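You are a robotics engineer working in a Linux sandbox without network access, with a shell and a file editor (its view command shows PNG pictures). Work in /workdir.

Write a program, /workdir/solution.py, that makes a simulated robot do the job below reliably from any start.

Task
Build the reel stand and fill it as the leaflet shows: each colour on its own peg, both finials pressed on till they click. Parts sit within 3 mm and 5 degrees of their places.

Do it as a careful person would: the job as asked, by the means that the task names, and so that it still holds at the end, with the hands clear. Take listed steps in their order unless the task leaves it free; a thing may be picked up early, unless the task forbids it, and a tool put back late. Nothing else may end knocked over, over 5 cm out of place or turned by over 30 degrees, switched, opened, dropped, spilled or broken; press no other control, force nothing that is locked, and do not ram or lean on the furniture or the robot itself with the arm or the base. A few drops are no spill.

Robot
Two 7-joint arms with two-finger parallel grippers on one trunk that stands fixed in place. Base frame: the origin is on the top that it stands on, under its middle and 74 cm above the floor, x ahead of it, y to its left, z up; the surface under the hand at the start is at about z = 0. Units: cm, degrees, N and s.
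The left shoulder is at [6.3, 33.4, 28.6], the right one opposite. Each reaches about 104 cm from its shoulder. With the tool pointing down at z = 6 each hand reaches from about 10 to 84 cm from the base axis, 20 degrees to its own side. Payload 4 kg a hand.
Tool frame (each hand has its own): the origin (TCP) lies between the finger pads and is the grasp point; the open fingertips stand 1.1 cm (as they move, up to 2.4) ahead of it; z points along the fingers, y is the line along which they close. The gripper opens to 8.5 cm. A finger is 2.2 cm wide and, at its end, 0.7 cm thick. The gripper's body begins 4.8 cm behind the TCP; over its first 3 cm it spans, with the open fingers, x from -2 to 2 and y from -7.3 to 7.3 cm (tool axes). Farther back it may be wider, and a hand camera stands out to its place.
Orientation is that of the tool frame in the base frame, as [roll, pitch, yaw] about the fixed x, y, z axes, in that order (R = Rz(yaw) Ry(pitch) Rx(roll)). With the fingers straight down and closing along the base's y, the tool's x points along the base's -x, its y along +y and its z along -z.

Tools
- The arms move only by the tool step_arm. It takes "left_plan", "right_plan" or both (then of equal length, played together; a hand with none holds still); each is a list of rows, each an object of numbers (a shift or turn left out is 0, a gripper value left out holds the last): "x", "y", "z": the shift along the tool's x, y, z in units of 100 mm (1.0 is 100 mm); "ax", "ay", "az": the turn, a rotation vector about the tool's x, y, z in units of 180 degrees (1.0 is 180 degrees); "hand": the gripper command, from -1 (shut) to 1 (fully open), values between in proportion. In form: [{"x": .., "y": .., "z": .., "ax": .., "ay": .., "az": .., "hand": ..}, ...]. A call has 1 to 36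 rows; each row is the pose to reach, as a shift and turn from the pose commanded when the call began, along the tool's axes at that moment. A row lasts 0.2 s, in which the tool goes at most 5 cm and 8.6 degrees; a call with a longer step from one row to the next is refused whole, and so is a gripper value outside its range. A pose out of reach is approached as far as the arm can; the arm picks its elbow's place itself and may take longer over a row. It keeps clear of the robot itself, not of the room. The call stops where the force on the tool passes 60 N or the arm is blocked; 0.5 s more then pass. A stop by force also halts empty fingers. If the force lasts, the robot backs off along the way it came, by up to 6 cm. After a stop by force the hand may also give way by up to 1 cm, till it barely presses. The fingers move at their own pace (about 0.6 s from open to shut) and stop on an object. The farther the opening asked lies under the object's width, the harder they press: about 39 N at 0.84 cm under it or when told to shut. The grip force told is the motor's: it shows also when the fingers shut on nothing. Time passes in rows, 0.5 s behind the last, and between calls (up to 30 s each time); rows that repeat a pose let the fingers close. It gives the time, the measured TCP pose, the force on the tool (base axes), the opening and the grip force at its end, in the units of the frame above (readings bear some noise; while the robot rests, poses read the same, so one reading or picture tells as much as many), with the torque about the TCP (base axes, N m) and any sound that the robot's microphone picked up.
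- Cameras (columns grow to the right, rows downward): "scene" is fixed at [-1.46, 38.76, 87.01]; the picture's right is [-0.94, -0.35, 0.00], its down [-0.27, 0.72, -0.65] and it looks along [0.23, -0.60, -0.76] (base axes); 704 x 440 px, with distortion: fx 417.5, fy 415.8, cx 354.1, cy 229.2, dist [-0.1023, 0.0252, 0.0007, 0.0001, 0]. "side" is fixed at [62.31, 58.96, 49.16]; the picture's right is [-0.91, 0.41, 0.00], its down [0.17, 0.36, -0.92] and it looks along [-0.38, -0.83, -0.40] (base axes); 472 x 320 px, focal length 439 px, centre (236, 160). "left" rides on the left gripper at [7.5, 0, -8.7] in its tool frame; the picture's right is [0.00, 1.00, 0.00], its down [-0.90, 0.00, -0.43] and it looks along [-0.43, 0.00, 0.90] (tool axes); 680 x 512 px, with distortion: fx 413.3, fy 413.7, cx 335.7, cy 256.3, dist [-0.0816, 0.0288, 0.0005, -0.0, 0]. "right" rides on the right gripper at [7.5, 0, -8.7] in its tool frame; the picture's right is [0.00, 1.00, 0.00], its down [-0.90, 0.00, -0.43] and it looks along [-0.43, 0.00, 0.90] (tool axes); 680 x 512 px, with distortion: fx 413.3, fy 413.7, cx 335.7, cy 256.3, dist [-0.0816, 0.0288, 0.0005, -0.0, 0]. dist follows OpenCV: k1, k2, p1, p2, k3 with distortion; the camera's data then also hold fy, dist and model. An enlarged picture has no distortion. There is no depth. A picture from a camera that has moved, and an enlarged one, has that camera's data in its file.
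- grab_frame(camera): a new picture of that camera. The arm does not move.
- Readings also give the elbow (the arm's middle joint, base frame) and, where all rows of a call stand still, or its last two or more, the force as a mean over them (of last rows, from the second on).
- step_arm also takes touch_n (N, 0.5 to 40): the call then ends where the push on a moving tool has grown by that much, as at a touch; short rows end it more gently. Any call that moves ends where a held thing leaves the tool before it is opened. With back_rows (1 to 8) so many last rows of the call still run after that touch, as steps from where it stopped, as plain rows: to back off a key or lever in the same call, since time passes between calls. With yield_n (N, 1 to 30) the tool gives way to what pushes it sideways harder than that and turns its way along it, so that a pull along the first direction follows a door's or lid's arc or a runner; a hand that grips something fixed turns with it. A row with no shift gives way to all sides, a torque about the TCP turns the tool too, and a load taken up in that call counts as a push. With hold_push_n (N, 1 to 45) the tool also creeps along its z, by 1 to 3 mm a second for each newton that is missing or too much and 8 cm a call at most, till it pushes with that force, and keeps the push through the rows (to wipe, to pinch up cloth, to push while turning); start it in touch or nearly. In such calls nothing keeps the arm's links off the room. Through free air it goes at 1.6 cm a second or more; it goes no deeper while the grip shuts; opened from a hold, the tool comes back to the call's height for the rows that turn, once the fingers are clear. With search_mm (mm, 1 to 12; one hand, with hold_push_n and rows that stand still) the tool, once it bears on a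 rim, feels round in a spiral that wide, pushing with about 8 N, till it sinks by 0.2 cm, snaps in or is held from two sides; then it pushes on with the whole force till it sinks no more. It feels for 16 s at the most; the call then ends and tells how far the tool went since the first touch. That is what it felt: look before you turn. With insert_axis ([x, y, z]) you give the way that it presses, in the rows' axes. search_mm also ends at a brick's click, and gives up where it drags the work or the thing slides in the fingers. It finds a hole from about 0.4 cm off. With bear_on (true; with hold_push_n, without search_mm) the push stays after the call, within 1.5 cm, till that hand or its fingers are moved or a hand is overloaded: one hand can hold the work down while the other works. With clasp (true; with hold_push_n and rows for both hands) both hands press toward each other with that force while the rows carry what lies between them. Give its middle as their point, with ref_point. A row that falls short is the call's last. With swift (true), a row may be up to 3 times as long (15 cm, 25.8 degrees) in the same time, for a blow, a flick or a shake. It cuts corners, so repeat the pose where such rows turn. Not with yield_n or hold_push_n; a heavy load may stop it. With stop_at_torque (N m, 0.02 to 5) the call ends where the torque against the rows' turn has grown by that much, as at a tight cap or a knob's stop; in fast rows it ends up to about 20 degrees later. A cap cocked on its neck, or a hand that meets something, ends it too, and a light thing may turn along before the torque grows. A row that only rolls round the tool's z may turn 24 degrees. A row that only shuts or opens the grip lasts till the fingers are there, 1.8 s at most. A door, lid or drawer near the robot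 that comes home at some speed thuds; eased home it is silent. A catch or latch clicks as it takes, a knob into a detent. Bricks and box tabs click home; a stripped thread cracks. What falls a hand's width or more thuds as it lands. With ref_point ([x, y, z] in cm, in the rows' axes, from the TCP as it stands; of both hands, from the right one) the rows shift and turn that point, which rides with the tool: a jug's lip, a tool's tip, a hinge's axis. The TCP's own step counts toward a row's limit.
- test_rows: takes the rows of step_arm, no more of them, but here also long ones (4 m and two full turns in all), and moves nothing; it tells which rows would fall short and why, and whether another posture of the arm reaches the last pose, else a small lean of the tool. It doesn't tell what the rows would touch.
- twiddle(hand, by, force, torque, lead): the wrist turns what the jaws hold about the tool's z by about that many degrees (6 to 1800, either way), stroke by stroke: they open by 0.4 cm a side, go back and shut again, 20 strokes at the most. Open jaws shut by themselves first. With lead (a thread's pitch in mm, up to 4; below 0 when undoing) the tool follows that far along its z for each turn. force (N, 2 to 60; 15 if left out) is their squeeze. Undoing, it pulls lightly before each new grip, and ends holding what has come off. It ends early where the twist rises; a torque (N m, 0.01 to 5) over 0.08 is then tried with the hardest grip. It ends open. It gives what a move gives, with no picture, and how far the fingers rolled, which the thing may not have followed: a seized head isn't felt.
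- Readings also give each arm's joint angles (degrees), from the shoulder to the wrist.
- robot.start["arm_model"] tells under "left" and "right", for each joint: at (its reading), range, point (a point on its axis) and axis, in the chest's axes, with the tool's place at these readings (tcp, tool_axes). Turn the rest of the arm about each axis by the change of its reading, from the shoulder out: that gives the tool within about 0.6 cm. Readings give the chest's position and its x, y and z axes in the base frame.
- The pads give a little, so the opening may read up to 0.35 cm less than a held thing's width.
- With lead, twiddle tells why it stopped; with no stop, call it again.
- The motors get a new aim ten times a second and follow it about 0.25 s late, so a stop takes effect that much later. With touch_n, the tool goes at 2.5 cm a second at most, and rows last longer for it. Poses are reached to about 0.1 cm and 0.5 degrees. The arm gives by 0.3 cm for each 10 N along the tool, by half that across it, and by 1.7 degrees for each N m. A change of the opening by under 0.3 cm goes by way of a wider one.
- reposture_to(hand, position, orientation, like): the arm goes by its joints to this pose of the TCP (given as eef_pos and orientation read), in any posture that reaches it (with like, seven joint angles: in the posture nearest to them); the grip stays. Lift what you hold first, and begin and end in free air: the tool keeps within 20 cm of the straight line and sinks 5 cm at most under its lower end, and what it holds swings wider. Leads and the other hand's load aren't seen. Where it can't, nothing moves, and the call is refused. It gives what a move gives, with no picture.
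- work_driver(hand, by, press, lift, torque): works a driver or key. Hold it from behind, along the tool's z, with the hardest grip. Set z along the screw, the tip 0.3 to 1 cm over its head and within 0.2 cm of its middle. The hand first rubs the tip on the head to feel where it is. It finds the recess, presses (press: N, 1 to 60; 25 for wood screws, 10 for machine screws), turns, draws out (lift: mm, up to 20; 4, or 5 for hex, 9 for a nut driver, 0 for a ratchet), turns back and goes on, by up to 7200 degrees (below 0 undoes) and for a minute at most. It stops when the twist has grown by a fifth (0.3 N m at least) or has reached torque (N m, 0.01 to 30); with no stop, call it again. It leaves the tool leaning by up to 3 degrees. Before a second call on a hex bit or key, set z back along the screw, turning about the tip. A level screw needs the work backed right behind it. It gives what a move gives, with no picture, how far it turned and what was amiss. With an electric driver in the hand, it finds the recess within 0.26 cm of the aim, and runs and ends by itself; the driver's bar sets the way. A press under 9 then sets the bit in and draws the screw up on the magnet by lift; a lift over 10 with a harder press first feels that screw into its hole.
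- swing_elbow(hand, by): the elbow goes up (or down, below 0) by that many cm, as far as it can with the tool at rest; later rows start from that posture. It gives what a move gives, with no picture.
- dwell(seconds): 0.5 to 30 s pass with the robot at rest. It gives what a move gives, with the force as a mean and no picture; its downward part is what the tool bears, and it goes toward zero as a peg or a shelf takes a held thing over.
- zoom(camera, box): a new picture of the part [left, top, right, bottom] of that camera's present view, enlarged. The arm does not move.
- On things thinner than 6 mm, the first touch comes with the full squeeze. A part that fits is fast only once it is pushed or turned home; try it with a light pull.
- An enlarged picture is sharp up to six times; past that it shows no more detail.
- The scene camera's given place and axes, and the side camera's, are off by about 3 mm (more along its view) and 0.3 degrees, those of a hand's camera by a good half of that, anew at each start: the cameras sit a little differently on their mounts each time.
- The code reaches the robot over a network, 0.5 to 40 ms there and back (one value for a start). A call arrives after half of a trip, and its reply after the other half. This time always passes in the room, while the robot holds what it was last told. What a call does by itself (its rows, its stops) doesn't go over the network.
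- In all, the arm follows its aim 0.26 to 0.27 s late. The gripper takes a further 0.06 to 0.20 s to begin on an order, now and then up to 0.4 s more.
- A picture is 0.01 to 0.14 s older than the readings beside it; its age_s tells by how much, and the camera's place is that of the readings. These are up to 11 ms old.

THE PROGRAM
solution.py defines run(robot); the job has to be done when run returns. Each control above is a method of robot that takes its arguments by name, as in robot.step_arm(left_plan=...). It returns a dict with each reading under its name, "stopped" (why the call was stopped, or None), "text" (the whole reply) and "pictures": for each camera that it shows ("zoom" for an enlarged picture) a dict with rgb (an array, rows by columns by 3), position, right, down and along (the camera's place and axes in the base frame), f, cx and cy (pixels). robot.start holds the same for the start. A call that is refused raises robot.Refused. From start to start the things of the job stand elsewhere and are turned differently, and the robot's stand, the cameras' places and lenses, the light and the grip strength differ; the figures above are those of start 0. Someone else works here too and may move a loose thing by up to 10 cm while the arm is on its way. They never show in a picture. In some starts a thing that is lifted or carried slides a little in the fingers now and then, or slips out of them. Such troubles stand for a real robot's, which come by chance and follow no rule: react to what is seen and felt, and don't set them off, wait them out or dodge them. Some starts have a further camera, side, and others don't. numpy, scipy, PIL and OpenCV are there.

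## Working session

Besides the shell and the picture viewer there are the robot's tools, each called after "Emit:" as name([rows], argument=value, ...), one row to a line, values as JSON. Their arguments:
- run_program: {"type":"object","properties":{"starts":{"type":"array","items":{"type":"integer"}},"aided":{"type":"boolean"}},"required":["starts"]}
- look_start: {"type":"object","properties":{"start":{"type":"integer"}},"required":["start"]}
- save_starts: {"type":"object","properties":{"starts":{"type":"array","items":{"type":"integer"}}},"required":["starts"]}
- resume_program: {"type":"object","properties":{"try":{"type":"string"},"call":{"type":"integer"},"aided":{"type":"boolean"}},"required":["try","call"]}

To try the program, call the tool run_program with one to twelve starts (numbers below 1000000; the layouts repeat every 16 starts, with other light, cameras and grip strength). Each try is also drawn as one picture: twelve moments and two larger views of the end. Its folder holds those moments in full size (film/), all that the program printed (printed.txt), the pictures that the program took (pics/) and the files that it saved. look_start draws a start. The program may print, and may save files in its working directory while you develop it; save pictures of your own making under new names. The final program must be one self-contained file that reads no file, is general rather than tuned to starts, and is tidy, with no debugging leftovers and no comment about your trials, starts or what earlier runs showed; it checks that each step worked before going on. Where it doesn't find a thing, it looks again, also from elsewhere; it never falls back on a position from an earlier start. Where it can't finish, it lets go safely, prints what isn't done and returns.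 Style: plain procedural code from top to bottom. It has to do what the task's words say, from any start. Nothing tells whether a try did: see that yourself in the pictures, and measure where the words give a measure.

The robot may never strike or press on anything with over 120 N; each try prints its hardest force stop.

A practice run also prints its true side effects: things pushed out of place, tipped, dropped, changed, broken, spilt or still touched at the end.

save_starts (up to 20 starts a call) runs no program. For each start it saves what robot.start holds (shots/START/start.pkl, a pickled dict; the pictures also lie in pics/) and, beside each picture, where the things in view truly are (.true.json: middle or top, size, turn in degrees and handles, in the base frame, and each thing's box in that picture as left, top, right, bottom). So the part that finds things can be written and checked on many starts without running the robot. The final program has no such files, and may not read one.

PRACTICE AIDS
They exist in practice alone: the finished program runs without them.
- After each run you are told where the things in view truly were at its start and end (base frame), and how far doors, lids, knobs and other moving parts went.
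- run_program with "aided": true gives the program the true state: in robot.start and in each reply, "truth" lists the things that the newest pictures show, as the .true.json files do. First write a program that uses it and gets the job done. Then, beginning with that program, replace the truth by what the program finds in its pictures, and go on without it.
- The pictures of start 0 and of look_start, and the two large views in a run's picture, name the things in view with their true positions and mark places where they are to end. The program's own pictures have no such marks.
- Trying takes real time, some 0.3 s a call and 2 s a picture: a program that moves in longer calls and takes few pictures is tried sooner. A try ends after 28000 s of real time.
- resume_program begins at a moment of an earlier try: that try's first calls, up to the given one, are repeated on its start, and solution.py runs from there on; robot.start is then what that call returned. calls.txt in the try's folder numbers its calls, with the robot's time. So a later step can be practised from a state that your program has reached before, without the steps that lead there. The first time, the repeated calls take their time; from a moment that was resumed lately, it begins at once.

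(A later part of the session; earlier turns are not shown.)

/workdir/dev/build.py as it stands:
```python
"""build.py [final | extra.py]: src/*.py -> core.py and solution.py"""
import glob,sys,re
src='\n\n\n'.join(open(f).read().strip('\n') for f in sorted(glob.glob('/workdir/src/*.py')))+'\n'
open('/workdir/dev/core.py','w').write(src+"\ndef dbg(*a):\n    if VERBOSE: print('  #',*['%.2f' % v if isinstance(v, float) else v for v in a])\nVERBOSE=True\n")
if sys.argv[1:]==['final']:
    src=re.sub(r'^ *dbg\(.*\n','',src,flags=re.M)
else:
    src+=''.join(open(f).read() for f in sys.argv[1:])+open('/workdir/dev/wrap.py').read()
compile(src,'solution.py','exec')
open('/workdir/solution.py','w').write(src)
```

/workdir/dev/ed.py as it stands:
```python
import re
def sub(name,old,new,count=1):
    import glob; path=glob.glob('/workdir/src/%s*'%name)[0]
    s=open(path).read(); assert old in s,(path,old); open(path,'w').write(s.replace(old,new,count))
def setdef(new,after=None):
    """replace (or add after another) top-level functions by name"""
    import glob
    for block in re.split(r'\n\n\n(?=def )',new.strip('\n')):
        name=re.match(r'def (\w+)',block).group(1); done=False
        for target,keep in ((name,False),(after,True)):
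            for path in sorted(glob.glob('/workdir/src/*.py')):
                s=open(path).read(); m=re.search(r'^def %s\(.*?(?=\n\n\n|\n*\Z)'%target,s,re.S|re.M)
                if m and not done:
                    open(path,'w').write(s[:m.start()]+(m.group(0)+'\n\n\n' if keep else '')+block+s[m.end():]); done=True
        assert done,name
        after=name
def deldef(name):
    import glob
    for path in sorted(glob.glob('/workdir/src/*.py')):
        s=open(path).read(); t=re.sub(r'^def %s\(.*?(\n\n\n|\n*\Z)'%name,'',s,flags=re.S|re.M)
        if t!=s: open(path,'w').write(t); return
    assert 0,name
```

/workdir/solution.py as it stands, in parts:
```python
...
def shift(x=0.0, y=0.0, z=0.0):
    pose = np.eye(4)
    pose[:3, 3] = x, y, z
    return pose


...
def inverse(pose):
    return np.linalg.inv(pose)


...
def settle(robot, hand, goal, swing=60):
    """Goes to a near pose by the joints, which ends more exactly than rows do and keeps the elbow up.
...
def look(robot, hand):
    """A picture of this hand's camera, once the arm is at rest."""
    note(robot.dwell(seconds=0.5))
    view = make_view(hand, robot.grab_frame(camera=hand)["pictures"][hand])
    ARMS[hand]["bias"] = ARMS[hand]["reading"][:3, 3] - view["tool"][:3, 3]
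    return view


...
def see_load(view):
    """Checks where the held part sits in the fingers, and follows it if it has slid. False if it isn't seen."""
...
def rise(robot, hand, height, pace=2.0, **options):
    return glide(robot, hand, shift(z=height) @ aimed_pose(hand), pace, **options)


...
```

```bash
cd /workdir; sed -n 1250,1879p solution.py
```

```text
def stand_pose():
    return THINGS[0]["pose"]


def park(robot, hand, needed=np.array([[0, 0, -99, 0]])):
    """Takes this arm up and away from the stand, and out of the room (balls) that the other arm needs."""
    def margin(pose):
        balls = arm_balls(hand, pose)
        return min((cdist(balls[:, :3], needed[:, :3]) - balls[:, 3:] - needed[:, 3]).min(), 8)

    arm = ARMS[hand]
    if arm["parked"] and margin(None) > 4:
        return
    poses = np.array([tool_pose(carry(shift(*shoulder(hand)[:2]) @ turn(z=swing), [out, 0, 43]), swing + spin)
                      for out in (30, 19, 41, 52) for swing in SIDES[hand] * np.arange(-30, 81, 10)
                      for spin in (0, 90, -90)])
    poses = poses[(joint_room(hand, poses) > 0) & (clearance(hand, poses, arm["opening"], load_balls(hand)) > 3)]
    margins = np.array([margin(pose) for pose in poses])
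    merits = (np.linalg.norm(poses[:, :2, 3] - [45, stand_pose()[1, 3]], axis=1) + SIDES[hand] * poses[:, 1, 3]
              - 3 * np.abs(np.linalg.norm(poses[:, :2, 3] - shoulder(hand)[:2], axis=1) - 30) + 30 * margins)
    better = margins > (margin(None) + 1 if arm["parked"] else -99)
    arm["parked"] = travel(robot, hand, poses[better][np.argsort(-merits[better], kind="stable")][:9]) or arm["parked"]


def go(robot, hand, goals, opening=None):
    """Travels to one of the goals, once the other arm has made way."""
    way = from_polar(hand, np.concatenate(way_by(hand, *polar_ends(hand, goals[0]), 12, 0, -2)))
    park(robot, OTHER[hand], np.vstack([arm_balls(hand, pose) for pose in way[::-2]]))
    ARMS[hand]["parked"] = False
    return travel(robot, hand, goals, opening)


def lookouts(hand, points, weights, heading, earlier):
    """Poses high over the table from which this hand's camera sees these points, each with its merit."""
    middle, foot = np.average(points, 0, weights), shoulder(hand)[:2]
    poses, merits = [], []
    for spin in range(-180, 180, 30):
        for pitch in (10, -5, 25):
            pose = tool_pose((0, 0, LOOKOUT_HEIGHT), heading + spin, pitch)
            camera = pose @ MOUNT
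            spot = (middle - on_level(camera[:3, 3], camera[:3, :3] @ [0, -0.15, 1], 0))[:2] - foot
            pose[:2, 3] = foot + unit(spot) * np.clip(np.linalg.norm(spot), 28, 58)
            poses.append(pose)
            apart = min([gap_between(pose @ MOUNT, view["camera"]) for view in earlier] + [20])
            merits.append(apart / 40 - abs(spin) / 400 - abs(pitch - 10) / 200)
    poses = np.array(poses)
    free = (joint_room(hand, poses) > 3) & (poses[:, 0, 3] < 55)
    free[free] = clearance(hand, poses[free], ARMS[hand]["opening"], load_balls(hand), [OTHER[hand]]) > 3
    rated = []
    for pose, merit in zip(poses[free], np.array(merits)[free]):
        view = dict(WORLD["first"][hand], camera=pose @ MOUNT, tool=pose, other_arm=np.zeros((0, 4)))
        rated.append((merit + np.average(well_seen(view, points), weights=weights), hand, pose))
    return rated


def well_seen(view, points):
    return in_sight(view, points, bodies() + WORLD["walls"]) & (unit(points - view["camera"][:3, 3])[:, 2] < -0.72)


def look_over(robot, hands, points, heading, weights=None, earlier=()):
    """A view of these points from above, apart from earlier ones, with the camera toward about this heading.

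    None if there is no way.
    """
    rated = sorted((lookout for hand in hands for lookout in lookouts(hand, points, weights, heading, earlier)),
                   key=lambda lookout: -lookout[0])
    for hand in dict.fromkeys(hand for _, hand, _ in rated):
        poses = [pose for _, owner, pose in rated if owner == hand]
        if go(robot, hand, poses[:6], FULL_OPENING if ARMS[hand]["holds"] is None else None):
            return look(robot, hand)
    return None


def patch(x, y, half, z=3.0):
    """Points on a square, a little above the table."""
    steps = np.arange(-half, half + 0.1, 3)
    return np.array([[x + i, y + j, z] for i in steps for j in steps])


def search(robot, things, near, views):
    """Looks for these lost things patch by patch, first where the views haven't shown the table near this point.

    Once the work has begun, a thing may have fallen and upset others: then all of a patch is checked from three sides.
    """
    table = patch(near[0], near[1], 72)
    table = table[(table[:, 0] > -6) & (table[:, 0] < 72)]
    for pose, solids in WORLD["walls"] + [(np.eye(4), TRUNK)] + bodies():
        table = table[distance_to(pose, solids, table) > 0.5]
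    begun, kinds = THINGS[0]["state"] == "placed", dict.fromkeys(thing["kind"] for thing in things)
    weights = np.exp(-np.linalg.norm(table[:, :2] - near[:2], axis=1) / 14)
    for view in views:
        weights[well_seen(view, table)] *= 0.05
    for count in range(6):
        close = np.linalg.norm(table[::7, None] - table, axis=2) < 16
        chosen, fresh = close[(close @ weights).argmax()], []
        for heading in (90, -30, -150):
            if all(thing["state"] != "lost" for thing in things):
                return
            view = look_over(robot, ARMS, table[chosen], heading + 40 * count, weights[chosen], fresh)
            if view is not None:
                fresh.append(view)
                views.append(view)
                for some in () if begun else ([view], views):
                    claim(some, kinds)
        if begun and fresh:
            see_stand(min(fresh, key=lambda view: gap_between(view["camera"], stand_pose())))
            see_things(fresh, THINGS[2:], np.average(table[chosen], 0, weights[chosen]))
        weights[chosen] *= 0.4
        for view in fresh:
            weights[well_seen(view, table)] *= 0.5


def survey(robot):
    """Finds the parts, the leaflet and the walls, and calibrates the cameras. False if there is no base."""
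    views = list(WORLD["first"].values())
    for view in views:
        ARMS[view["hand"]]["mount"] = shift(*camera_slide(view))
        calibrated(view)
    find_walls(views)
    for hand, arm in ARMS.items():
        for _ in range(int(np.abs(postures(hand, arm["aim"][None])[0][0] - arm["joints"]).max() // 15) + 1):
            settle(robot, hand, aimed_pose(hand), 15)
    search(robot, THINGS[:1], stand_pose()[:3, 3], views)
    if THINGS[0]["state"] == "lost":
        return False
    x, y = stand_pose()[:2, 3]
    WORLD["left_end"] = y + 38
    for hand, ahead, aside, heading in FIRST_LOOKS:
        view = look_over(robot, [hand], patch(x + ahead, y + aside, 12, 8), heading)
        if view is not None:
            views.append(view)
            find_walls(views)
    calibrate(views, THINGS[:1])
    WORLD["walls"] = []
    claim(views, ["leaflet", "cheek", "rail"])
    calibrate(views, THINGS[:1] + [thing for thing in THINGS[2:] if thing["state"] == "loose"])
    claim(views)
    find_walls(views)
    search(robot, THINGS, stand_pose()[:3, 3], views)
    left_end = WORLD["left_end"] = max(carry(pose, solids[:, :3])[:, 1].max() for pose, solids in bodies())
    WORLD["unknown"] = [(np.eye(4), np.array([box(-20, 80, left_end + 18, left_end + 90, 0, 34)])),
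                        (np.eye(4), np.array([box(53, 80, left_end + 5, left_end + 20, 0, 27)]))]
    return True


# ------------------------------------------------------------------------------------------ choosing grasps

HOVER = 9.0
ALONG, ACROSS = (0, 180), (-90, 90)
# Grips on a part in one of its rests: the rest's number, the pads' middle (x, y) from the part's origin, the height of
# their lowest corner, how far they reach past their middle, the camera's sides, the width, and how much it is avoided.
GRIPS = {
    "cheek": [(0, 0, -0.3, 2.0, 1.5, [-90], 1.8, 0), (0, 0, 0, 3.0, 1.0, [-90], 1.8, 0.1),
              (0, 0, 2.7, 5.2, 1.1, [-90], 1.8, 0.15), (0, 0, POST_Y, 10.8, 1.3, [-90], 1.8, 0.4),
              (0, 0, POST_Y, 10.8, 1.3, ALONG, 2.0, 0.6)]
    + [(rest, side * x, y, 0.15, 0.5, sides, width, cost)
       for rest, side in ((1, 1), (2, -1)) for x, y, sides, width, cost in
       ((9.8, POST_Y, ALONG, 2.0, 1.0), (11.8, POST_Y, ALONG, 2.0, 1.1), (2.55, -2.7, ACROSS, 5.1, 1.3))],
    "rail": [(0, x, 0, 0.2, 0.5, [0], 3.6, cost) for x, cost in ((3, 0), (0, 0.2), (-3, 0.5), (8, 1.0), (-8, 1.2))]
    + [(0, x, 0, 1.5, 1.1, [90], 5.15, 0.8 + abs(x) / 15) for x in (0, 4.6, -4.6)]
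    + [(1, x, -2.9, 0.3, 1.0, ACROSS, 5.15, 0.8 + abs(x) / 15) for x in (0, 4.6, -4.6)]
    + [(1, x, -0.6, 2.0, 0.8, ALONG, 1.2, 1.1 + abs(x) / 15) for x in (0, 4.6, -4.6, 9, -9)],
    "bar": [(0, 4.6, 0, 0.4, 0.9, [0], 1.8, 0), (0, 7, 0, 0.4, 0.9, [0], 1.8, 0.4),
            (0, 4.6, 0, 1.2, 0.5, [0], 1.8, 0.5)]
    + [(0, x, 0, 0.3, 0.6, [0], 1.8, 0.9 + abs(x) / 30) for x in (0, -5, 9.5, -9.5)]
    + [(rest, x, y, 0.15, 0.5, ALONG, width, 1.0 + abs(x) / 30)
       for rest, y, width in ((2, -1.1, 2.2), (3, 0, 1.8)) for x in (0, 5, -5, 9.5, -9.5)],
    "reel": [(0, 0, 0, 2.0, 1.2, [0], 2.9, 0), (0, 0, 0, 2.8, 0.8, [0], 2.9, 0.2),
             (1, 2.2, 0, 0.25, 1.0, [0], 2.9, 0.5), (1, 3.2, 0, 0.5, 0.7, ALONG, 2.9, 0.6),
             (1, 2.2, 0, 0.8, 0.7, [90], 4.4, 0.9), (1, 4.1, 0, 0.5, 0.6, ALONG, 2.9, 1.1),
             (1, 2.2, 0, 1.9, 0.4, [90], 4.4, 1.3), (0, 0, 0, 3.5, 0.4, [0], 2.9, 1.3)],
    "finial": [(0, 0, 0, 0.5, 1.2, [0], 2.16, 0), (0, 0, 0, 1.3, 0.5, [0], 2.16, 0.6),
               (1, 1.8, 0, 0.05, 0.5, ALONG, 2.16, 0.8), (1, 2.3, 0, 0.3, 0.4, ALONG, 2.16, 1.3),
               (1, 1.3, 0, 0.3, 0.4, ALONG, 2.16, 1.3), (2, 0, 0, 0.05, 0.2, [0], 2.16, 1.0)],
}
PITCHES = (0, 12, -12, 24, -24, 36, -36, 48, -48, 60, -60)
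BEST_PITCH = {"bar": -24}  # From there the camera sees both ends of it.
BEST_HOLD = 1.7  # About the highest merit that a hold can have.


def grasps_of(kind):
    """The tool's poses in a part's frame, each with its cost and its width, the cheapest first."""
    found = []
    for number, x, y, low, reach, sides, width, cost in GRIPS[kind]:
        hand, rest = np.vstack([finger_balls(width + 1), HAND_BALLS]), RESTS[kind][number]
        for heading, pitch in ((heading, pitch) for heading in sides for pitch in PITCHES):
            height = low + reach * np.cos(np.radians(pitch)) + 1.1 * abs(np.sin(np.radians(pitch)))
            pads = tool_pose((x + rest[0, 3], y + rest[1, 3], height), heading, pitch)
            pose = inverse(rest) @ pads @ shift(z=reach - fingertip(width))
            if (distance_to(np.eye(4), SOLIDS[kind], carry(pose, hand[:, :3])) - hand[:, 3]).min() > 0.3:
                found.append((cost + abs(pitch - BEST_PITCH.get(kind, 0)) / 120 + (pitch < 0) * 0.05, width, pose))
    return sorted(found, key=lambda grasp: grasp[0])


GRASPS = {kind: grasps_of(kind) for kind in GRIPS}


def gaps_above(hand, poses, opening, thing, place):
    """For each pose on the part at this place, the hand's least clearance there and on its way up."""
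    chain = np.array([backed_off(pose, height) for pose in poses for height in (0, 1.2, 2.5, 4.5, 6.5, HOVER)])
    gaps = clearance(hand, chain, opening, but=[thing, OTHER[hand]])
    if thing["kind"] not in ROUND:
        balls = np.vstack([finger_balls(opening + 0.5), HAND_BALLS])
        points = balls[:, :3] @ chain[:, :3, :3].swapaxes(1, 2) + chain[:, None, :3, 3]
        gaps[(distance_to(place, SOLIDS[thing["kind"]], points) - balls[:, 3]).min(1) < 0.05] = -1
    return gaps.reshape(len(poses), -1).min(1)


def best_hold(hand, place, grasp, opening, thing):
    """The merit and the twin of the best way to hold a part at this place; the merit is negative if there is none."""
    twins = TWINS[thing["kind"]]
    poses = place @ twins @ grasp
    able = (poses[:, 2, 2] < -0.45) & (np.abs(poses[:, 2, 1]) < 0.72)
    able[able] = joint_room(hand, poses[able]) > 0
    if not able.any():
        return -1, None
    twins, poses = twins[able], poses[able]
    hovers = np.array([backed_off(pose, HOVER) for pose in poses])
    rooms = np.minimum(joint_room(hand, poses), joint_room(hand, hovers))
    gaps = gaps_above(hand, poses, opening, thing, place)
    shown = unhidden(poses[0, :3, 3], (hovers @ MOUNT)[:, :3, 3], bodies([thing]) + [(np.eye(4), TRUNK)], 0.5)
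    merits = (2 * np.minimum(gaps, 0.5) + 0.02 * np.minimum(gaps, 3) + 0.3 * shown + 0.05 * np.minimum(rooms, 6)
              + 0.001 * rooms - np.abs(postures(hand, poses)[0][:, 6]) / 3000) * (1 - np.abs(poses[:, 2, 1]) / 2)
    pinches_another = clearance(hand, poses, opening - 1.0, but=[thing, OTHER[hand]]) < -0.05
    merits[(gaps < 0.05) | (rooms < 0) | pinches_another] = -1
    return merits.max(), twins[merits.argmax()]


def plan_move(thing, start, goal, holds):
    """The best hand and grasp to take a part from start to goal, or None. Holds once rated are kept in holds."""
    best = {"merit": -np.inf}
    for number, (cost, width, grasp) in enumerate(GRASPS[thing["kind"]]):
        for hand in ARMS:
            merit, twins = 2 * BEST_HOLD - 2 * cost - 0.5 * ARMS[hand]["parked"], []
            for place, opening in ((start, width + 0.7), (goal, width + 0.5)):
                if merit > best["merit"] and (hand, number) not in thing["failed"]:
                    key = (place.tobytes(), hand, number, opening)
                    if key not in holds:
                        holds[key] = best_hold(hand, place, grasp, opening, thing)
                    merit += holds[key][0] - BEST_HOLD if holds[key][0] > 0 else -np.inf
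                    twins.append(holds[key][1])
            if len(twins) == 2 and merit > best["merit"]:
                best = {"hand": hand, "width": width, "grasp": grasp, "take_twin": twins[0], "give_twin": twins[1],
                        "merit": merit, "key": (hand, number)}
    return best if "hand" in best else None


def free_spots(thing, rest, near, count):
    """So many poses for a part in this rest on the table's freest places, the more the nearer to this point."""
    balls = BALLS[thing["kind"]]
    spots = patch(near[0], near[1], 45, 0)
    spots = spots[(spots[:, 0] > 12) & (spots[:, 0] < 62) & (spots[:, 1] < WORLD["left_end"])]
    turns = [turn(z=yaw) @ rest for yaw in ([0] if thing["kind"] in ROUND and upright(rest) else range(0, 360, 45))]
    poses = np.array([shift(*spot) @ one for spot in spots[np.argsort(np.linalg.norm(spots[:, :2] - near[:2], axis=1))]
                      for one in turns])
    points = balls[:, :3] @ poses[:, :3, :3].swapaxes(1, 2) + poses[:, None, :3, 3]
    beyond_kit = (shift(y=WORLD["left_end"] + 8), np.array([box(-99, 99, 0, 99, -9, 99)]))
    gaps = np.full(len(poses), 3.0)
    for pose, solids in obstacles([thing]) + [beyond_kit]:
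        gaps = np.minimum(gaps, (distance_to(pose, solids, points) - balls[:, 3]).min(1))
        poses, points, gaps = poses[gaps > 0.8], points[gaps > 0.8], gaps[gaps > 0.8]
    poses = poses[gaps >= np.sort(gaps)[-count:].min(initial=3.0)]
    return poses[np.unique((np.linspace(0, 1, count, False) ** 2 * len(poses)).astype(int))[:len(poses)]]


def plan_stopover(thing, goal):
    """A spot on the table that brings a part a move nearer to its goal, and the plan to put it there."""
< truncated lines 270-318 >
    pose = thing["pose"] @ grasp
    moved = np.abs(carry(pose, HAND_BALLS[:, :3]) - carry(planned, HAND_BALLS[:, :3])).max() > 1
    if thing["state"] != "loose" or moved or gaps_above(hand, [pose], width + 0.7, thing, thing["pose"])[0] < 0:
        return False
    above = backed_off(pose, gap_between(aimed_pose(hand), planned))
    follow(robot, hand, paced([aimed_pose(hand), above], 0.5) + [above], widest_opening(hand, pose, width, thing))
    if not glide(robot, hand, backed_off(pose, 0.3), 1.0, touch_n=5)["stopped"]:
        settle(robot, hand, pose)
        set_opening(robot, hand, 0)
        if -0.6 < arm["opening"] - width < 0.2:
            thing.update(clicked=False, in_hand=inverse(hand_pose(hand)) @ thing["pose"] @ plan["take_twin"])
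            if learn_load(look(robot, hand), thing) or len(thing["failed"]) > 1:
                thing["state"], arm["holds"] = "held", thing
                rise(robot, hand, 5)
                return True
        set_opening(robot, hand, max(arm["opening"], width) + 0.8)
    thing["failed"].append(plan["key"])
    glide(robot, hand, above)
    see_things([look(robot, hand)], [thing])
    return False


def release(robot, hand, width, state):
    """Lets the held part go where it stands, and lifts the hand off it."""
    arm = ARMS[hand]
    thing, arm["holds"] = arm["holds"], None
    thing.update(state=state, pose=hand_pose(hand) @ thing["in_hand"])
    set_opening(robot, hand, min(widest_opening(hand, hand_pose(hand), width, thing), width + 1.6))
    glide(robot, hand, backed_off(aimed_pose(hand), HOVER))


def set_down(robot, plan, spot):
    """Puts the held part on a free spot of the table. False if there is no way there."""
    hand, thing = plan["hand"], ARMS[plan["hand"]]["holds"]
    place = spot @ plan["give_twin"]
    if not go(robot, hand, [shift(z=5) @ place @ inverse(thing["in_hand"])]):
        return False
    see_load(look(robot, hand))
    settle(robot, hand, shift(z=4) @ place @ inverse(thing["in_hand"]))
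    if not rise(robot, hand, -3.4, 1.0, touch_n=3)["stopped"]:
        rise(robot, hand, -1.4, 0.2, touch_n=3)
    release(robot, hand, plan["width"], "loose")
    thing.update(pose=spot, failed=[])
    see_things([look(robot, hand)], [thing])
    return True


def put_away(robot, plan):
    """Puts the held part on a near free spot, or else on whatever is under it."""
    hand, thing = plan["hand"], ARMS[plan["hand"]]["holds"]
    holds = [(spot, *best_hold(hand, spot, inverse(thing["in_hand"]), plan["width"] + 1.6, thing))
             for rest in RESTS[thing["kind"]] for spot in free_spots(thing, rest, hand_pose(hand)[:3, 3], 60)]
    for spot, _, twin in [hold for hold in holds if hold[1] > 0.8][:6]:
        if set_down(robot, dict(plan, give_twin=twin), spot):
            return
    rise(robot, hand, -hand_pose(hand)[2, 3], 0.5, touch_n=3)
    release(robot, hand, plan["width"], "lost")


def seat_pose(step):
    """Where a step's part belongs, by where the parts that carry it were last seen."""
    places = [under["thing"]["pose"] @ inverse(under["seat"]) @ step["seat"] for under in step["on"]]
    left, right = carry(places[0], [-SLOT_X, 0, 0]), carry(places[-1], [SLOT_X, 0, 0])
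    return shift(*(left + right) / 2) @ turn(z=bearing(*(right - left)[:2]))


def over_seat(step, plan, height, lean=np.eye(4)):
    """The tool's pose that holds the part this high over its seat, and off it by the lean."""
    return (shift(z=height) @ seat_pose(step) @ lean @ plan["give_twin"]
            @ inverse(ARMS[plan["hand"]]["holds"]["in_hand"]))


def heights_left(step, plan):
    """How far the held part stands over its seat, where that is least and where it is most."""
    points = BALLS[step["kind"]][:, :3]
    held = hand_pose(plan["hand"]) @ ARMS[plan["hand"]]["holds"]["in_hand"]
    heights = (carry(held, points) - carry(seat_pose(step) @ plan["give_twin"], points))[:, 2]
    return heights.min(), heights.max()


def feel_for_hole(robot, hand):
    """Bears lightly straight down and feels around till the held part sinks."""
    pose = aimed_pose(hand)
    follow(robot, hand, [pose] * 8, hold_push_n=8, search_mm=3, insert_axis=(-pose[2, :3]).tolist())
    ARMS[hand]["aim"] = ARMS[hand]["reading"]


def lower_home(robot, step, plan, attempt):
    """Lowers the held part from just over its seat, harder where it sticks. True if it goes home."""
    hand, kind, entry = plan["hand"], step["kind"], ENTRIES[step["kind"]]
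    thing, may_feel = ARMS[hand]["holds"], kind in ROUND or attempt > 1
    for height, along, tilt in CHEEK_ENTRY if kind == "cheek" else ((0.15, 0, 0), (-0.2, 0, 0)):
        lean = shift(y=along + 0.12 * (attempt % 3) * (along > 0)) @ turn(x=tilt)
        settle(robot, hand, over_seat(step, plan, entry + height, lean))
    for force in (7, 14, 22, 30) if kind == "finial" else (4, 8, 14):
        rise(robot, hand, -heights_left(step, plan)[0] - 0.3 - force / 33, 0.25, touch_n=force)
        seen, (least, most) = see_load(look(robot, hand)), heights_left(step, plan)
        if thing["clicked"] if kind == "finial" else seen and most < 0.4:
            return True
        on_rim = least > entry - 0.45
        if not seen or most - least > 0.45 or on_rim and not may_feel:
            return False
        if on_rim:
            feel_for_hole(robot, hand)
            may_feel = False
    return most < 0.2


def insert(robot, step, plan):
    """Carries the held part over its seat and lowers it home. False if that fails."""
    hand, entry = plan["hand"], ENTRIES[step["kind"]]
    hover, carriers = entry + 3 if step["kind"] in ROUND else HOVER, [under["thing"] for under in step["on"]]
    for attempt in range(6):
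        if not go(robot, hand, [over_seat(step, plan, hover)]):
            return False
        view = look(robot, hand)
        if not see_load(view):
            return False
        if not see_stand(view, 0.5, carriers):
            view = look_over(robot, [hand], patch(*stand_pose()[:2, 3], 15), 130 * attempt)
            if view is not None:
                see_stand(view)
        elif gap_between(hand_pose(hand), over_seat(step, plan, hover)) < 0.8:
            glide(robot, hand, over_seat(step, plan, entry + 1.2), 1.5)
            settle(robot, hand, over_seat(step, plan, entry + 0.7))
            view = look(robot, hand)
            if (see_load(view) and see_stand(view, 0.06, carriers)
                    and gap_between(hand_pose(hand), over_seat(step, plan, entry + 0.7)) < 0.8
                    and lower_home(robot, step, plan, attempt)):
                return True
            rise(robot, hand, hover - heights_left(step, plan)[0], 1.0)
    return False


def seated(view, step):
    """Whether the view shows the step's part home on its seat."""
    thing, kind, pose = step["thing"], step["kind"], seat_pose(step)
    spread = (0.04, 0.04, 0.5, 2 * (kind == "cheek"), 2 * (kind in ("rail", "bar")), 0)
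    motion, _, share, _ = fit_parts([view], [(kind, pose)], bodies([thing]), pose, spread, (0.5, 0.25, 0.1))
    points = carry(pose, BALLS[kind][:, :3])
    proud = (carry(motion, points) - points)[:, 2].max()
    return share > 0.45 and proud < LEEWAYS[kind]


# ------------------------------------------------------------------------------------------ the job


def begin(reply):
    """Sets up what is known before the first move."""
    THINGS[:] = [{"kind": kind, "state": "lost", "pose": shift(30), "tint": None, "failed": [], "searches": 0,
                  "clicked": False} for kind, count in COUNTS.items() for _ in range(count)]
    for hand in SIDES:
        ARMS[hand] = {"bias": np.zeros(3), "offset": np.zeros(3), "mount": np.eye(4), "holds": None, "parked": False}
    note(reply)
    for arm in ARMS.values():
        arm["aim"] = arm["reading"]
    WORLD.update(walls=[], bounds=[], left_end=150, unknown=[(np.eye(4), np.array([box(15, 80, -150, 150, -50, 29)]))],
                 first={hand: make_view(hand, reply["pictures"][hand]) for hand in SIDES})


def leaflet_steps():
    """The leaflet's steps in their order, each with its seat in the stand's frame and the steps that it rests on."""
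    def step(name, kind, seat, on):
        return {"name": name, "kind": kind, "seat": seat, "on": on, "thing": None, "moves": 0}

    base = dict(step("base", "base", np.eye(4), []), thing=THINGS[0])
    cheeks = [step(f"{side} cheek", "cheek", shift(-sign * SLOT_X, 0, SLOT_FLOOR), [base])
              for side, sign in SIDES.items()]
    rails = [step(f"{row} rail", "rail", shift(0, y, SLOT_FLOOR + z), cheeks)
             for row, (y, z) in zip(("top", "middle", "bottom"), STEPS)]
    reels = [step(f"{colour} reel", "reel", rails[i // 4]["seat"] @ shift(PEGS_X[i % 4], 0, RAIL_TOP), [rails[i // 4]])
             for i, colour in enumerate(TINTS)]
    bar = step("top bar", "bar", shift(0, POST_Y, SLOT_FLOOR + POST_TOP), cheeks)
    finials = [step(f"{side} finial", "finial", cheek["seat"] @ shift(0, POST_Y, POST_TOP + BAR_TOP), [cheek])
               for side, cheek in zip(SIDES, cheeks)]
    return cheeks + rails[::-1] + reels + [bar] + finials


def candidates(step):
    """The loose parts that can serve for a step."""
    if step["kind"] != "reel":
        return things_of(step["kind"], "loose")
    reels = [reel for reel in things_of("reel") if reel["tint"] is not None]
    costs = np.array([[((reel["tint"] - tint) ** 2).sum() for reel in reels] for tint in TINTS.values()])
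    return [reels[j] for i, j in zip(*linear_sum_assignment(costs))
            if step["name"].startswith(list(TINTS)[i]) and reels[j]["state"] == "loose"]


def choose(step, goal):
    """The standing part that is best taken to this goal, and the plan for it (None if it needs a stop on the way)."""
    plans = [(thing, plan_move(thing, thing["pose"], goal, {})) for thing in candidates(step) if upright(thing["pose"])]
    return max(plans, key=lambda pair: -99 if pair[1] is None else pair[1]["merit"], default=(None, None))


def choose_front(steps):
    """The base is the same both ways round: its front is the side toward the robot, unless that cramps the arms."""
    options = []
    for pose in (stand_pose(), stand_pose() @ turn(z=180)):
        before = [dict(thing) for thing in THINGS]
        merit = 2 * pose[0, 1]
        for step in steps:
            thing, plan = choose(step, pose @ step["seat"])
            merit += -3 if plan is None else plan["merit"]
            if thing is not None:
                thing.update(state="placed", pose=pose @ step["seat"])
        for thing, saved in zip(THINGS, before):
            thing.update(saved)
        options.append((merit, pose))
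    THINGS[0].update(state="placed", pose=max(options, key=lambda option: option[0])[1])


def neighbours(thing):
    """The loose parts that lie close to this one, the closest first."""
    balls = carried_balls(thing["pose"], BALLS[thing["kind"]])
    gaps = [((distance_to(other["pose"], SOLIDS[other["kind"]], balls[:, :3]) - balls[:, 3]).min(), other)
            for other in THINGS[2:] if other["state"] == "loose" and other is not thing]
    return [other for gap, other in sorted(gaps, key=lambda pair: pair[0]) if gap < 2.8]


def rearrange(robot, thing, goal):
    """Puts a part where it can be gripped better, or moves away one that hems it in. False if neither can be done."""
    for one in [thing] + neighbours(thing):
        spot, plan = plan_stopover(one, goal if one is thing else one["pose"])
        if plan is not None:
            if take(robot, one, plan) and not set_down(robot, plan, spot):
                put_away(robot, plan)
            return True
    tried, thing["failed"] = thing["failed"], []
    return bool(tried)


def advance(robot, step):
    """Makes the next move toward having a step's part on its seat. False if there is none to make."""
    for thing in THINGS[2:]:
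        if thing["state"] == "lost" and thing["searches"] < (1 if candidates(step) else 2):
            thing["searches"] += 1
            search(robot, [thing], thing["pose"][:3, 3] + 2 * (thing["searches"] - 1), [])
            return True
    seat, kind = seat_pose(step), step["kind"]
    for thing in candidates(step):
        if misfit(kind, thing["pose"], seat) < LEEWAYS[kind] and (thing["clicked"] or kind != "finial"):
            step["thing"] = thing
            thing.update(state="placed", pose=seat)
            return True
    if any(rearrange(robot, thing, seat) for thing in candidates(step) if not upright(thing["pose"])):
        return True
    thing, plan = choose(step, seat)
    if plan is None:
        return thing is not None and rearrange(robot, thing, seat)
    if not take(robot, thing, plan):
        return True
    if not insert(robot, step, plan):
        put_away(robot, plan)
        thing["failed"].append(plan["key"])
        return True
    release(robot, plan["hand"], plan["width"], "placed")
    step["thing"] = thing
    thing.update(pose=seat_pose(step), clicked=True)
    view = look(robot, plan["hand"])
    if not (see_stand(view) and seated(view, step)):
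        thing["state"] = "lost"
    return True


def check_all(robot):
    """Looks at the finished stand from three sides for parts that have left their seats since they were put there."""
    views = []
    for heading in (90, -30, -150):
        view = look_over(robot, ARMS, patch(*stand_pose()[:2, 3], 9, 15), heading, None, views)
        if view is not None and see_stand(view):
            views.append(view)
    if len(views) > 1:
        see_things(views, [], stand_pose()[:3, 3])


def undone(steps):
    """The steps whose parts aren't on their seats, or no longer are."""
    for step in steps:
        if step["thing"] is not None and step["thing"]["state"] != "placed":
            step["thing"] = None
    return [step for step in steps if step["thing"] is None]


def build(robot, steps):
    """Works on the first step that isn't done, till there is none or it gets no further."""
    while undone(steps):
        step = undone(steps)[0]
        step["moves"] += 1
        try:
            if step["moves"] > 36 or not advance(robot, step):
                return
        except Slipped as slip:
            hand = slip.args[0]
            print(f"A part slipped out of the {hand} hand at the step: {step['name']}.")
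            set_opening(robot, hand, 2.0)
            glide(robot, hand, backed_off(aimed_pose(hand), 12), 1.5)


def run(robot):
    """Finds the kit, follows the leaflet step by step, checks the whole, and takes the hands away."""
    begin(robot.start)
    steps = leaflet_steps()
    if survey(robot):
        choose_front(steps)
        build(robot, steps)
    if not undone(steps):
        check_all(robot)
        build(robot, steps)
    for hand in ARMS:
        park(robot, hand)
    left = ", ".join(step["name"] for step in undone(steps))
    print(f"Not done: {left}." if left else "The reel stand is built and filled.")
```

```bash
cd /workdir; sed -n 1515,1570p solution.py; sed -n 918,995p solution.py; cat dev/x_inject.py
```

```text
def plan_stopover(thing, goal):
    """A spot on the table that brings a part a move nearer to its goal, and the plan to put it there."""
    start, rests, holds = thing["pose"], RESTS[thing["kind"]], {}
    best_merit, best = -np.inf, (None, None)
    for number, rest in enumerate(rests[:1] if upright(start) else rests):
        for rank, spot in enumerate(free_spots(thing, rest, start[:3, 3], 50)):
            plan = plan_move(thing, start, spot, holds)
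            merit = -np.inf if plan is None else plan["merit"] - rank / 60 - number
            if merit + 2 * BEST_HOLD <= best_merit:
                continue
            places = [shift(*spot[:2, 3]) @ turn(z=yaw) @ earlier
                      for earlier in rests[:number] for yaw in (0, 90, 180, 270)] or [goal]
            onward = next(filter(None, (plan_move(thing, spot, place, holds) for place in places)), {"merit": -9})
            if merit + onward["merit"] > best_merit:
                best_merit, best = merit + onward["merit"], (spot, plan)
        if best_merit > (-5 if number else -np.inf):
            break
    return best


def widest_opening(hand, pose, width, thing):
    for extra in (2.4, 1.6, 1.0, 0.7):
        if gaps_above(hand, [pose], width + extra, thing, thing["pose"])[0] > extra / 4:
            break
    return width + extra


# ------------------------------------------------------------------------------------------ taking and placing

# How far over its seat each part first meets what it goes onto, and how far off it a part may seem that is home.
ENTRIES = {"cheek": BASE_TOP - SLOT_FLOOR, "rail": PIN_LENGTH, "reel": PEG_TOP - RAIL_TOP, "bar": PIN_TOP - POST_TOP,
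           "finial": PIN_TOP - POST_TOP - BAR_TOP}
LEEWAYS = {"cheek": 0.42, "rail": 0.4, "reel": 0.8, "bar": 0.7, "finial": 1.0}
# A cheek goes into its slot heel first: its height over the rim, its shift along the slot, and its tilt.
CHEEK_ENTRY = ((0.45, -0.25, -2), (-0.1, -0.25, -2), (-0.1, 0.1, -2), (-0.35, 0.06, 0))


def rise(robot, hand, height, pace=2.0, **options):
    return glide(robot, hand, shift(z=height) @ aimed_pose(hand), pace, **options)


def take(robot, thing, plan):
    """Looks at a part from close by, grips it and lifts it. False if the plan has to be made anew."""
    hand, width, arm = plan["hand"], plan["width"], ARMS[plan["hand"]]
    grasp = plan["take_twin"] @ plan["grasp"]
    planned = thing["pose"] @ grasp
    clear_of_top = carry(thing["pose"], BALLS[thing["kind"]][:, :3])[:, 2].max() + 5 - planned[2, 3]
    if not go(robot, hand, [backed_off(planned, height) for height in (max(HOVER, clear_of_top), HOVER)], width + 2.4):
        thing["failed"].append(plan["key"])
        return False
    see_things([look(robot, hand)], [thing])
    pose = thing["pose"] @ grasp
    moved = np.abs(carry(pose, HAND_BALLS[:, :3]) - carry(planned, HAND_BALLS[:, :3])).max() > 1
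    if thing["state"] != "loose" or moved or gaps_above(hand, [pose], width + 0.7, thing, thing["pose"])[0] < 0:
    keep = unit(rays)[:, 2] < -0.5
    keep[keep] = in_sight(view, on_level(eye, rays[keep], 2), [])
    return np.stack([0 * rays + eye, rays, ahead], 1)[keep]


def open_edges(view, known, z=0.0):
    """The edges in a view as points and directions at this height, apart from those that known bodies would hide."""
    if view["edges"] is None:
        view["edges"] = picture_edges(view)
    points, ahead = (on_level(view["edges"][:, 0], view["edges"][:, i], z) for i in (1, 2))
    eye = view["camera"][:3, 3]
    shown = unhidden(eye, points + 1.5 * unit(points - eye), known, 0.2)
    return points[shown], unit(ahead - points)[shown]


def outline(kind, rest):
    """Points, directions and shades of the edges that a part in this pose shows from above."""
    camera = shift(z=300) @ DOWNWARD
    edges = facing(EDGES[kind], carry(inverse(rest), camera[:3, 3]))
    points, directions = edge_points(edges, inverse(camera) @ rest)
    points, directions = carry(camera, points), directions @ camera[:3, :3].T
    shown = np.flatnonzero(unhidden(camera[:3, 3], points + [0, 0, 0.6], [(rest, SOLIDS[kind])], 0.06)
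                           & (np.abs(directions[:, 2]) < 0.8))
    shown = shown[np.linspace(0, len(shown) - 1, SAMPLES).astype(int)]
    return points[shown], directions[shown], edges[shown, 7] * (rest[2, 2] > 0.9)


def edge_map(views, known, z, corner, size):
    """By direction and by cell of the table, how well these views show an edge at this height (4 at most)."""
    total = np.zeros((BINS, size, size), np.uint8)
    for view in views:
        points, directions = open_edges(view, known, z)
        cells = np.clip(np.round((points[:, :2] - corner) / CELL).astype(int), 0, size - 1)
        grid = np.zeros_like(total)
        for slack in (-0.7, 0, 0.7):
            bins = np.round(bearing(*directions[:, :2].T) * BINS / 360 + slack).astype(int) % BINS
            grid[bins, cells[:, 0], cells[:, 1]] = 1
        total += np.array([cv2.dilate(plane, np.ones((3, 3), np.uint8)) for plane in grid]) + grid
    return np.minimum(total, 4)


def guesses(views, known, kind, rests, area, most):
    """Rough poses of a part in one of these rests within the area (x, y, half width), the likeliest first."""
    rim, size = int(np.linalg.norm(EDGES[kind][:, :3], axis=1).max() / CELL) + 4, int(2 * area[2] / CELL)
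    corner = np.array(area[:2]) - area[2]
    maps, peaks = {}, []
    for rest in rests:
        points, directions, shades = outline(kind, rest)
        keys = [(round(3 * z) / 3, shade != 0) for z, shade in zip(points[:, 2], shades)]
        for z, shaded in set(keys) - set(maps):
            grid = edge_map(views, known, z, corner - rim * CELL, size + 2 * rim)
            maps[z, shaded] = grid if shaded else np.maximum(grid[:BINS // 2], grid[BINS // 2:])
        best, best_yaw = np.zeros((size, size), np.uint8), np.zeros((size, size), np.int16)
        for yaw in [0] if kind in ROUND and abs(rest[2, 2]) > 0.99 else YAWS[kind]:
            cells = np.round(carry(turn(z=yaw), points)[:, :2] / CELL).astype(int) + rim
            bins = np.round((bearing(*directions[:, :2].T) + yaw + 180 * (shades < 0)) * BINS / 360).astype(int)
            votes = np.zeros_like(best)
            for (i, j), k, key in zip(cells.tolist(), bins.tolist(), keys):
                votes += maps[key][k % len(maps[key]), i:i + size, j:j + size]
            best_yaw[votes > best] = yaw
            best = np.maximum(best, votes)
        for _ in range(2 + 3 * most // len(rests)):
            i, j = np.unravel_index(best.argmax(), best.shape)
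            peaks.append((int(best[i, j]), shift(*corner + CELL * np.array([i, j])) @ turn(z=best_yaw[i, j]) @ rest))
            cv2.circle(best, (int(j), int(i)), int(1.5 / CELL), 0, -1)
    return [pose for votes, pose in sorted(peaks, key=lambda peak: -peak[0])[:6 * most]
            if votes > 0.6 * SAMPLES and may_rest(known, kind, pose, 0.35 if len(rests) == 1 else 0.8)][:most]


def best_fits(views, known, kind, poses, freedom, wanted, least_merit=0.0):
    """Fits a part from each of these rough poses, and gives the best fits that leave each other room."""
    fits, found = [], []
    for pose in poses:
        motion, doubt, share, count = fit_parts(views, [(kind, pose)], known, *freedom(kind, pose), (0.6, 0.3, 0.15))
        if share > LEAST_SHARE[kind] and count > 35 and doubt[:3].max() < 0.2:
            fits.append((share * count / (count + 0.2 * len(EDGES[kind])), motion @ pose))
    for merit, pose in sorted(fits, key=lambda fit: -fit[0]):
        if len(found) < wanted and merit > least_merit and may_rest(known + found, kind, pose, 0.35):


# ---- practice only: lets parts fall on purpose to test the recovery
_take, _settle = take, settle
_INJ = {'count': -1, 'rng': None, 'done': 0}
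CHANCE = {'cheek': .45, 'rail': .35, 'reel': .17, 'bar': .6, 'finial': .45}
def take(robot, thing, plan):
    if _INJ['rng'] is None: _INJ['rng'] = np.random.default_rng(int(robot.start['pictures']['left']['rgb'].sum()))
    _INJ['count'] = -1
    ok = _take(robot, thing, plan)
    if ok and not thing.get('dropped') and _INJ['rng'].random() < CHANCE[thing['kind']]: _INJ['count'] = int(_INJ['rng'].integers(0, 5))
    return ok
def settle(robot, hand, goal, swing=60):
    import sys
    thing = ARMS[hand]['holds']
    if thing is not None and _INJ['count'] >= 0 and sys._getframe(1).f_code.co_name == '<genexpr>':
        _INJ['count'] -= 1
        if _INJ['count'] < 0:
            thing['dropped'] = True
            a = aimed_pose(hand); n = max(4, int(gap_between(a, goal) / 1.5), int(np.linalg.norm(turn_of(inverse(a) @ goal)) / 6) + 1)
            dbg('DROP', thing['kind'], (a @ thing['in_hand'])[:3, 3])
            follow(robot, hand, [blend(a, goal, (i + 1) / n) for i in range(n)], min(ARMS[hand]['opening'] + 1.2, 8.5))
            set_opening(robot, hand, 0)
    return _settle(robot, hand, goal, swing)
```

```bash
cd /workdir/dev; cat > /tmp/e.py <<'EOF'
from ed import sub
sub('70', '''    see_load(look(robot, hand))
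    settle(robot, hand, shift(z=4) @ place @ inverse(thing["in_hand"]))
    if not rise(robot, hand, -3.4, 1.0, touch_n=3)["stopped"]:
''', '''    if see_load(look(robot, hand)):
        settle(robot, hand, shift(z=5) @ place @ inverse(thing["in_hand"]))
    if not rise(robot, hand, -4.4, 1.0, touch_n=3)["stopped"]:
''')
EOF
PYTHONPATH=. python3 /tmp/e.py; cd ..; python3 dev/build.py final; grep -n "dbg\|pickle\|open(" solution.py; awk 'length>120' solution.py | wc -l; python3 -m pyflakes solution.py 2>&1 | head; python3 -c "import solution"; diff runs/020_start31002/solution.py solution.py | grep -c '^[<>]'; cp -r src dev/src_023
```

```text
0
python3.13: No module named pyflakes
106
```

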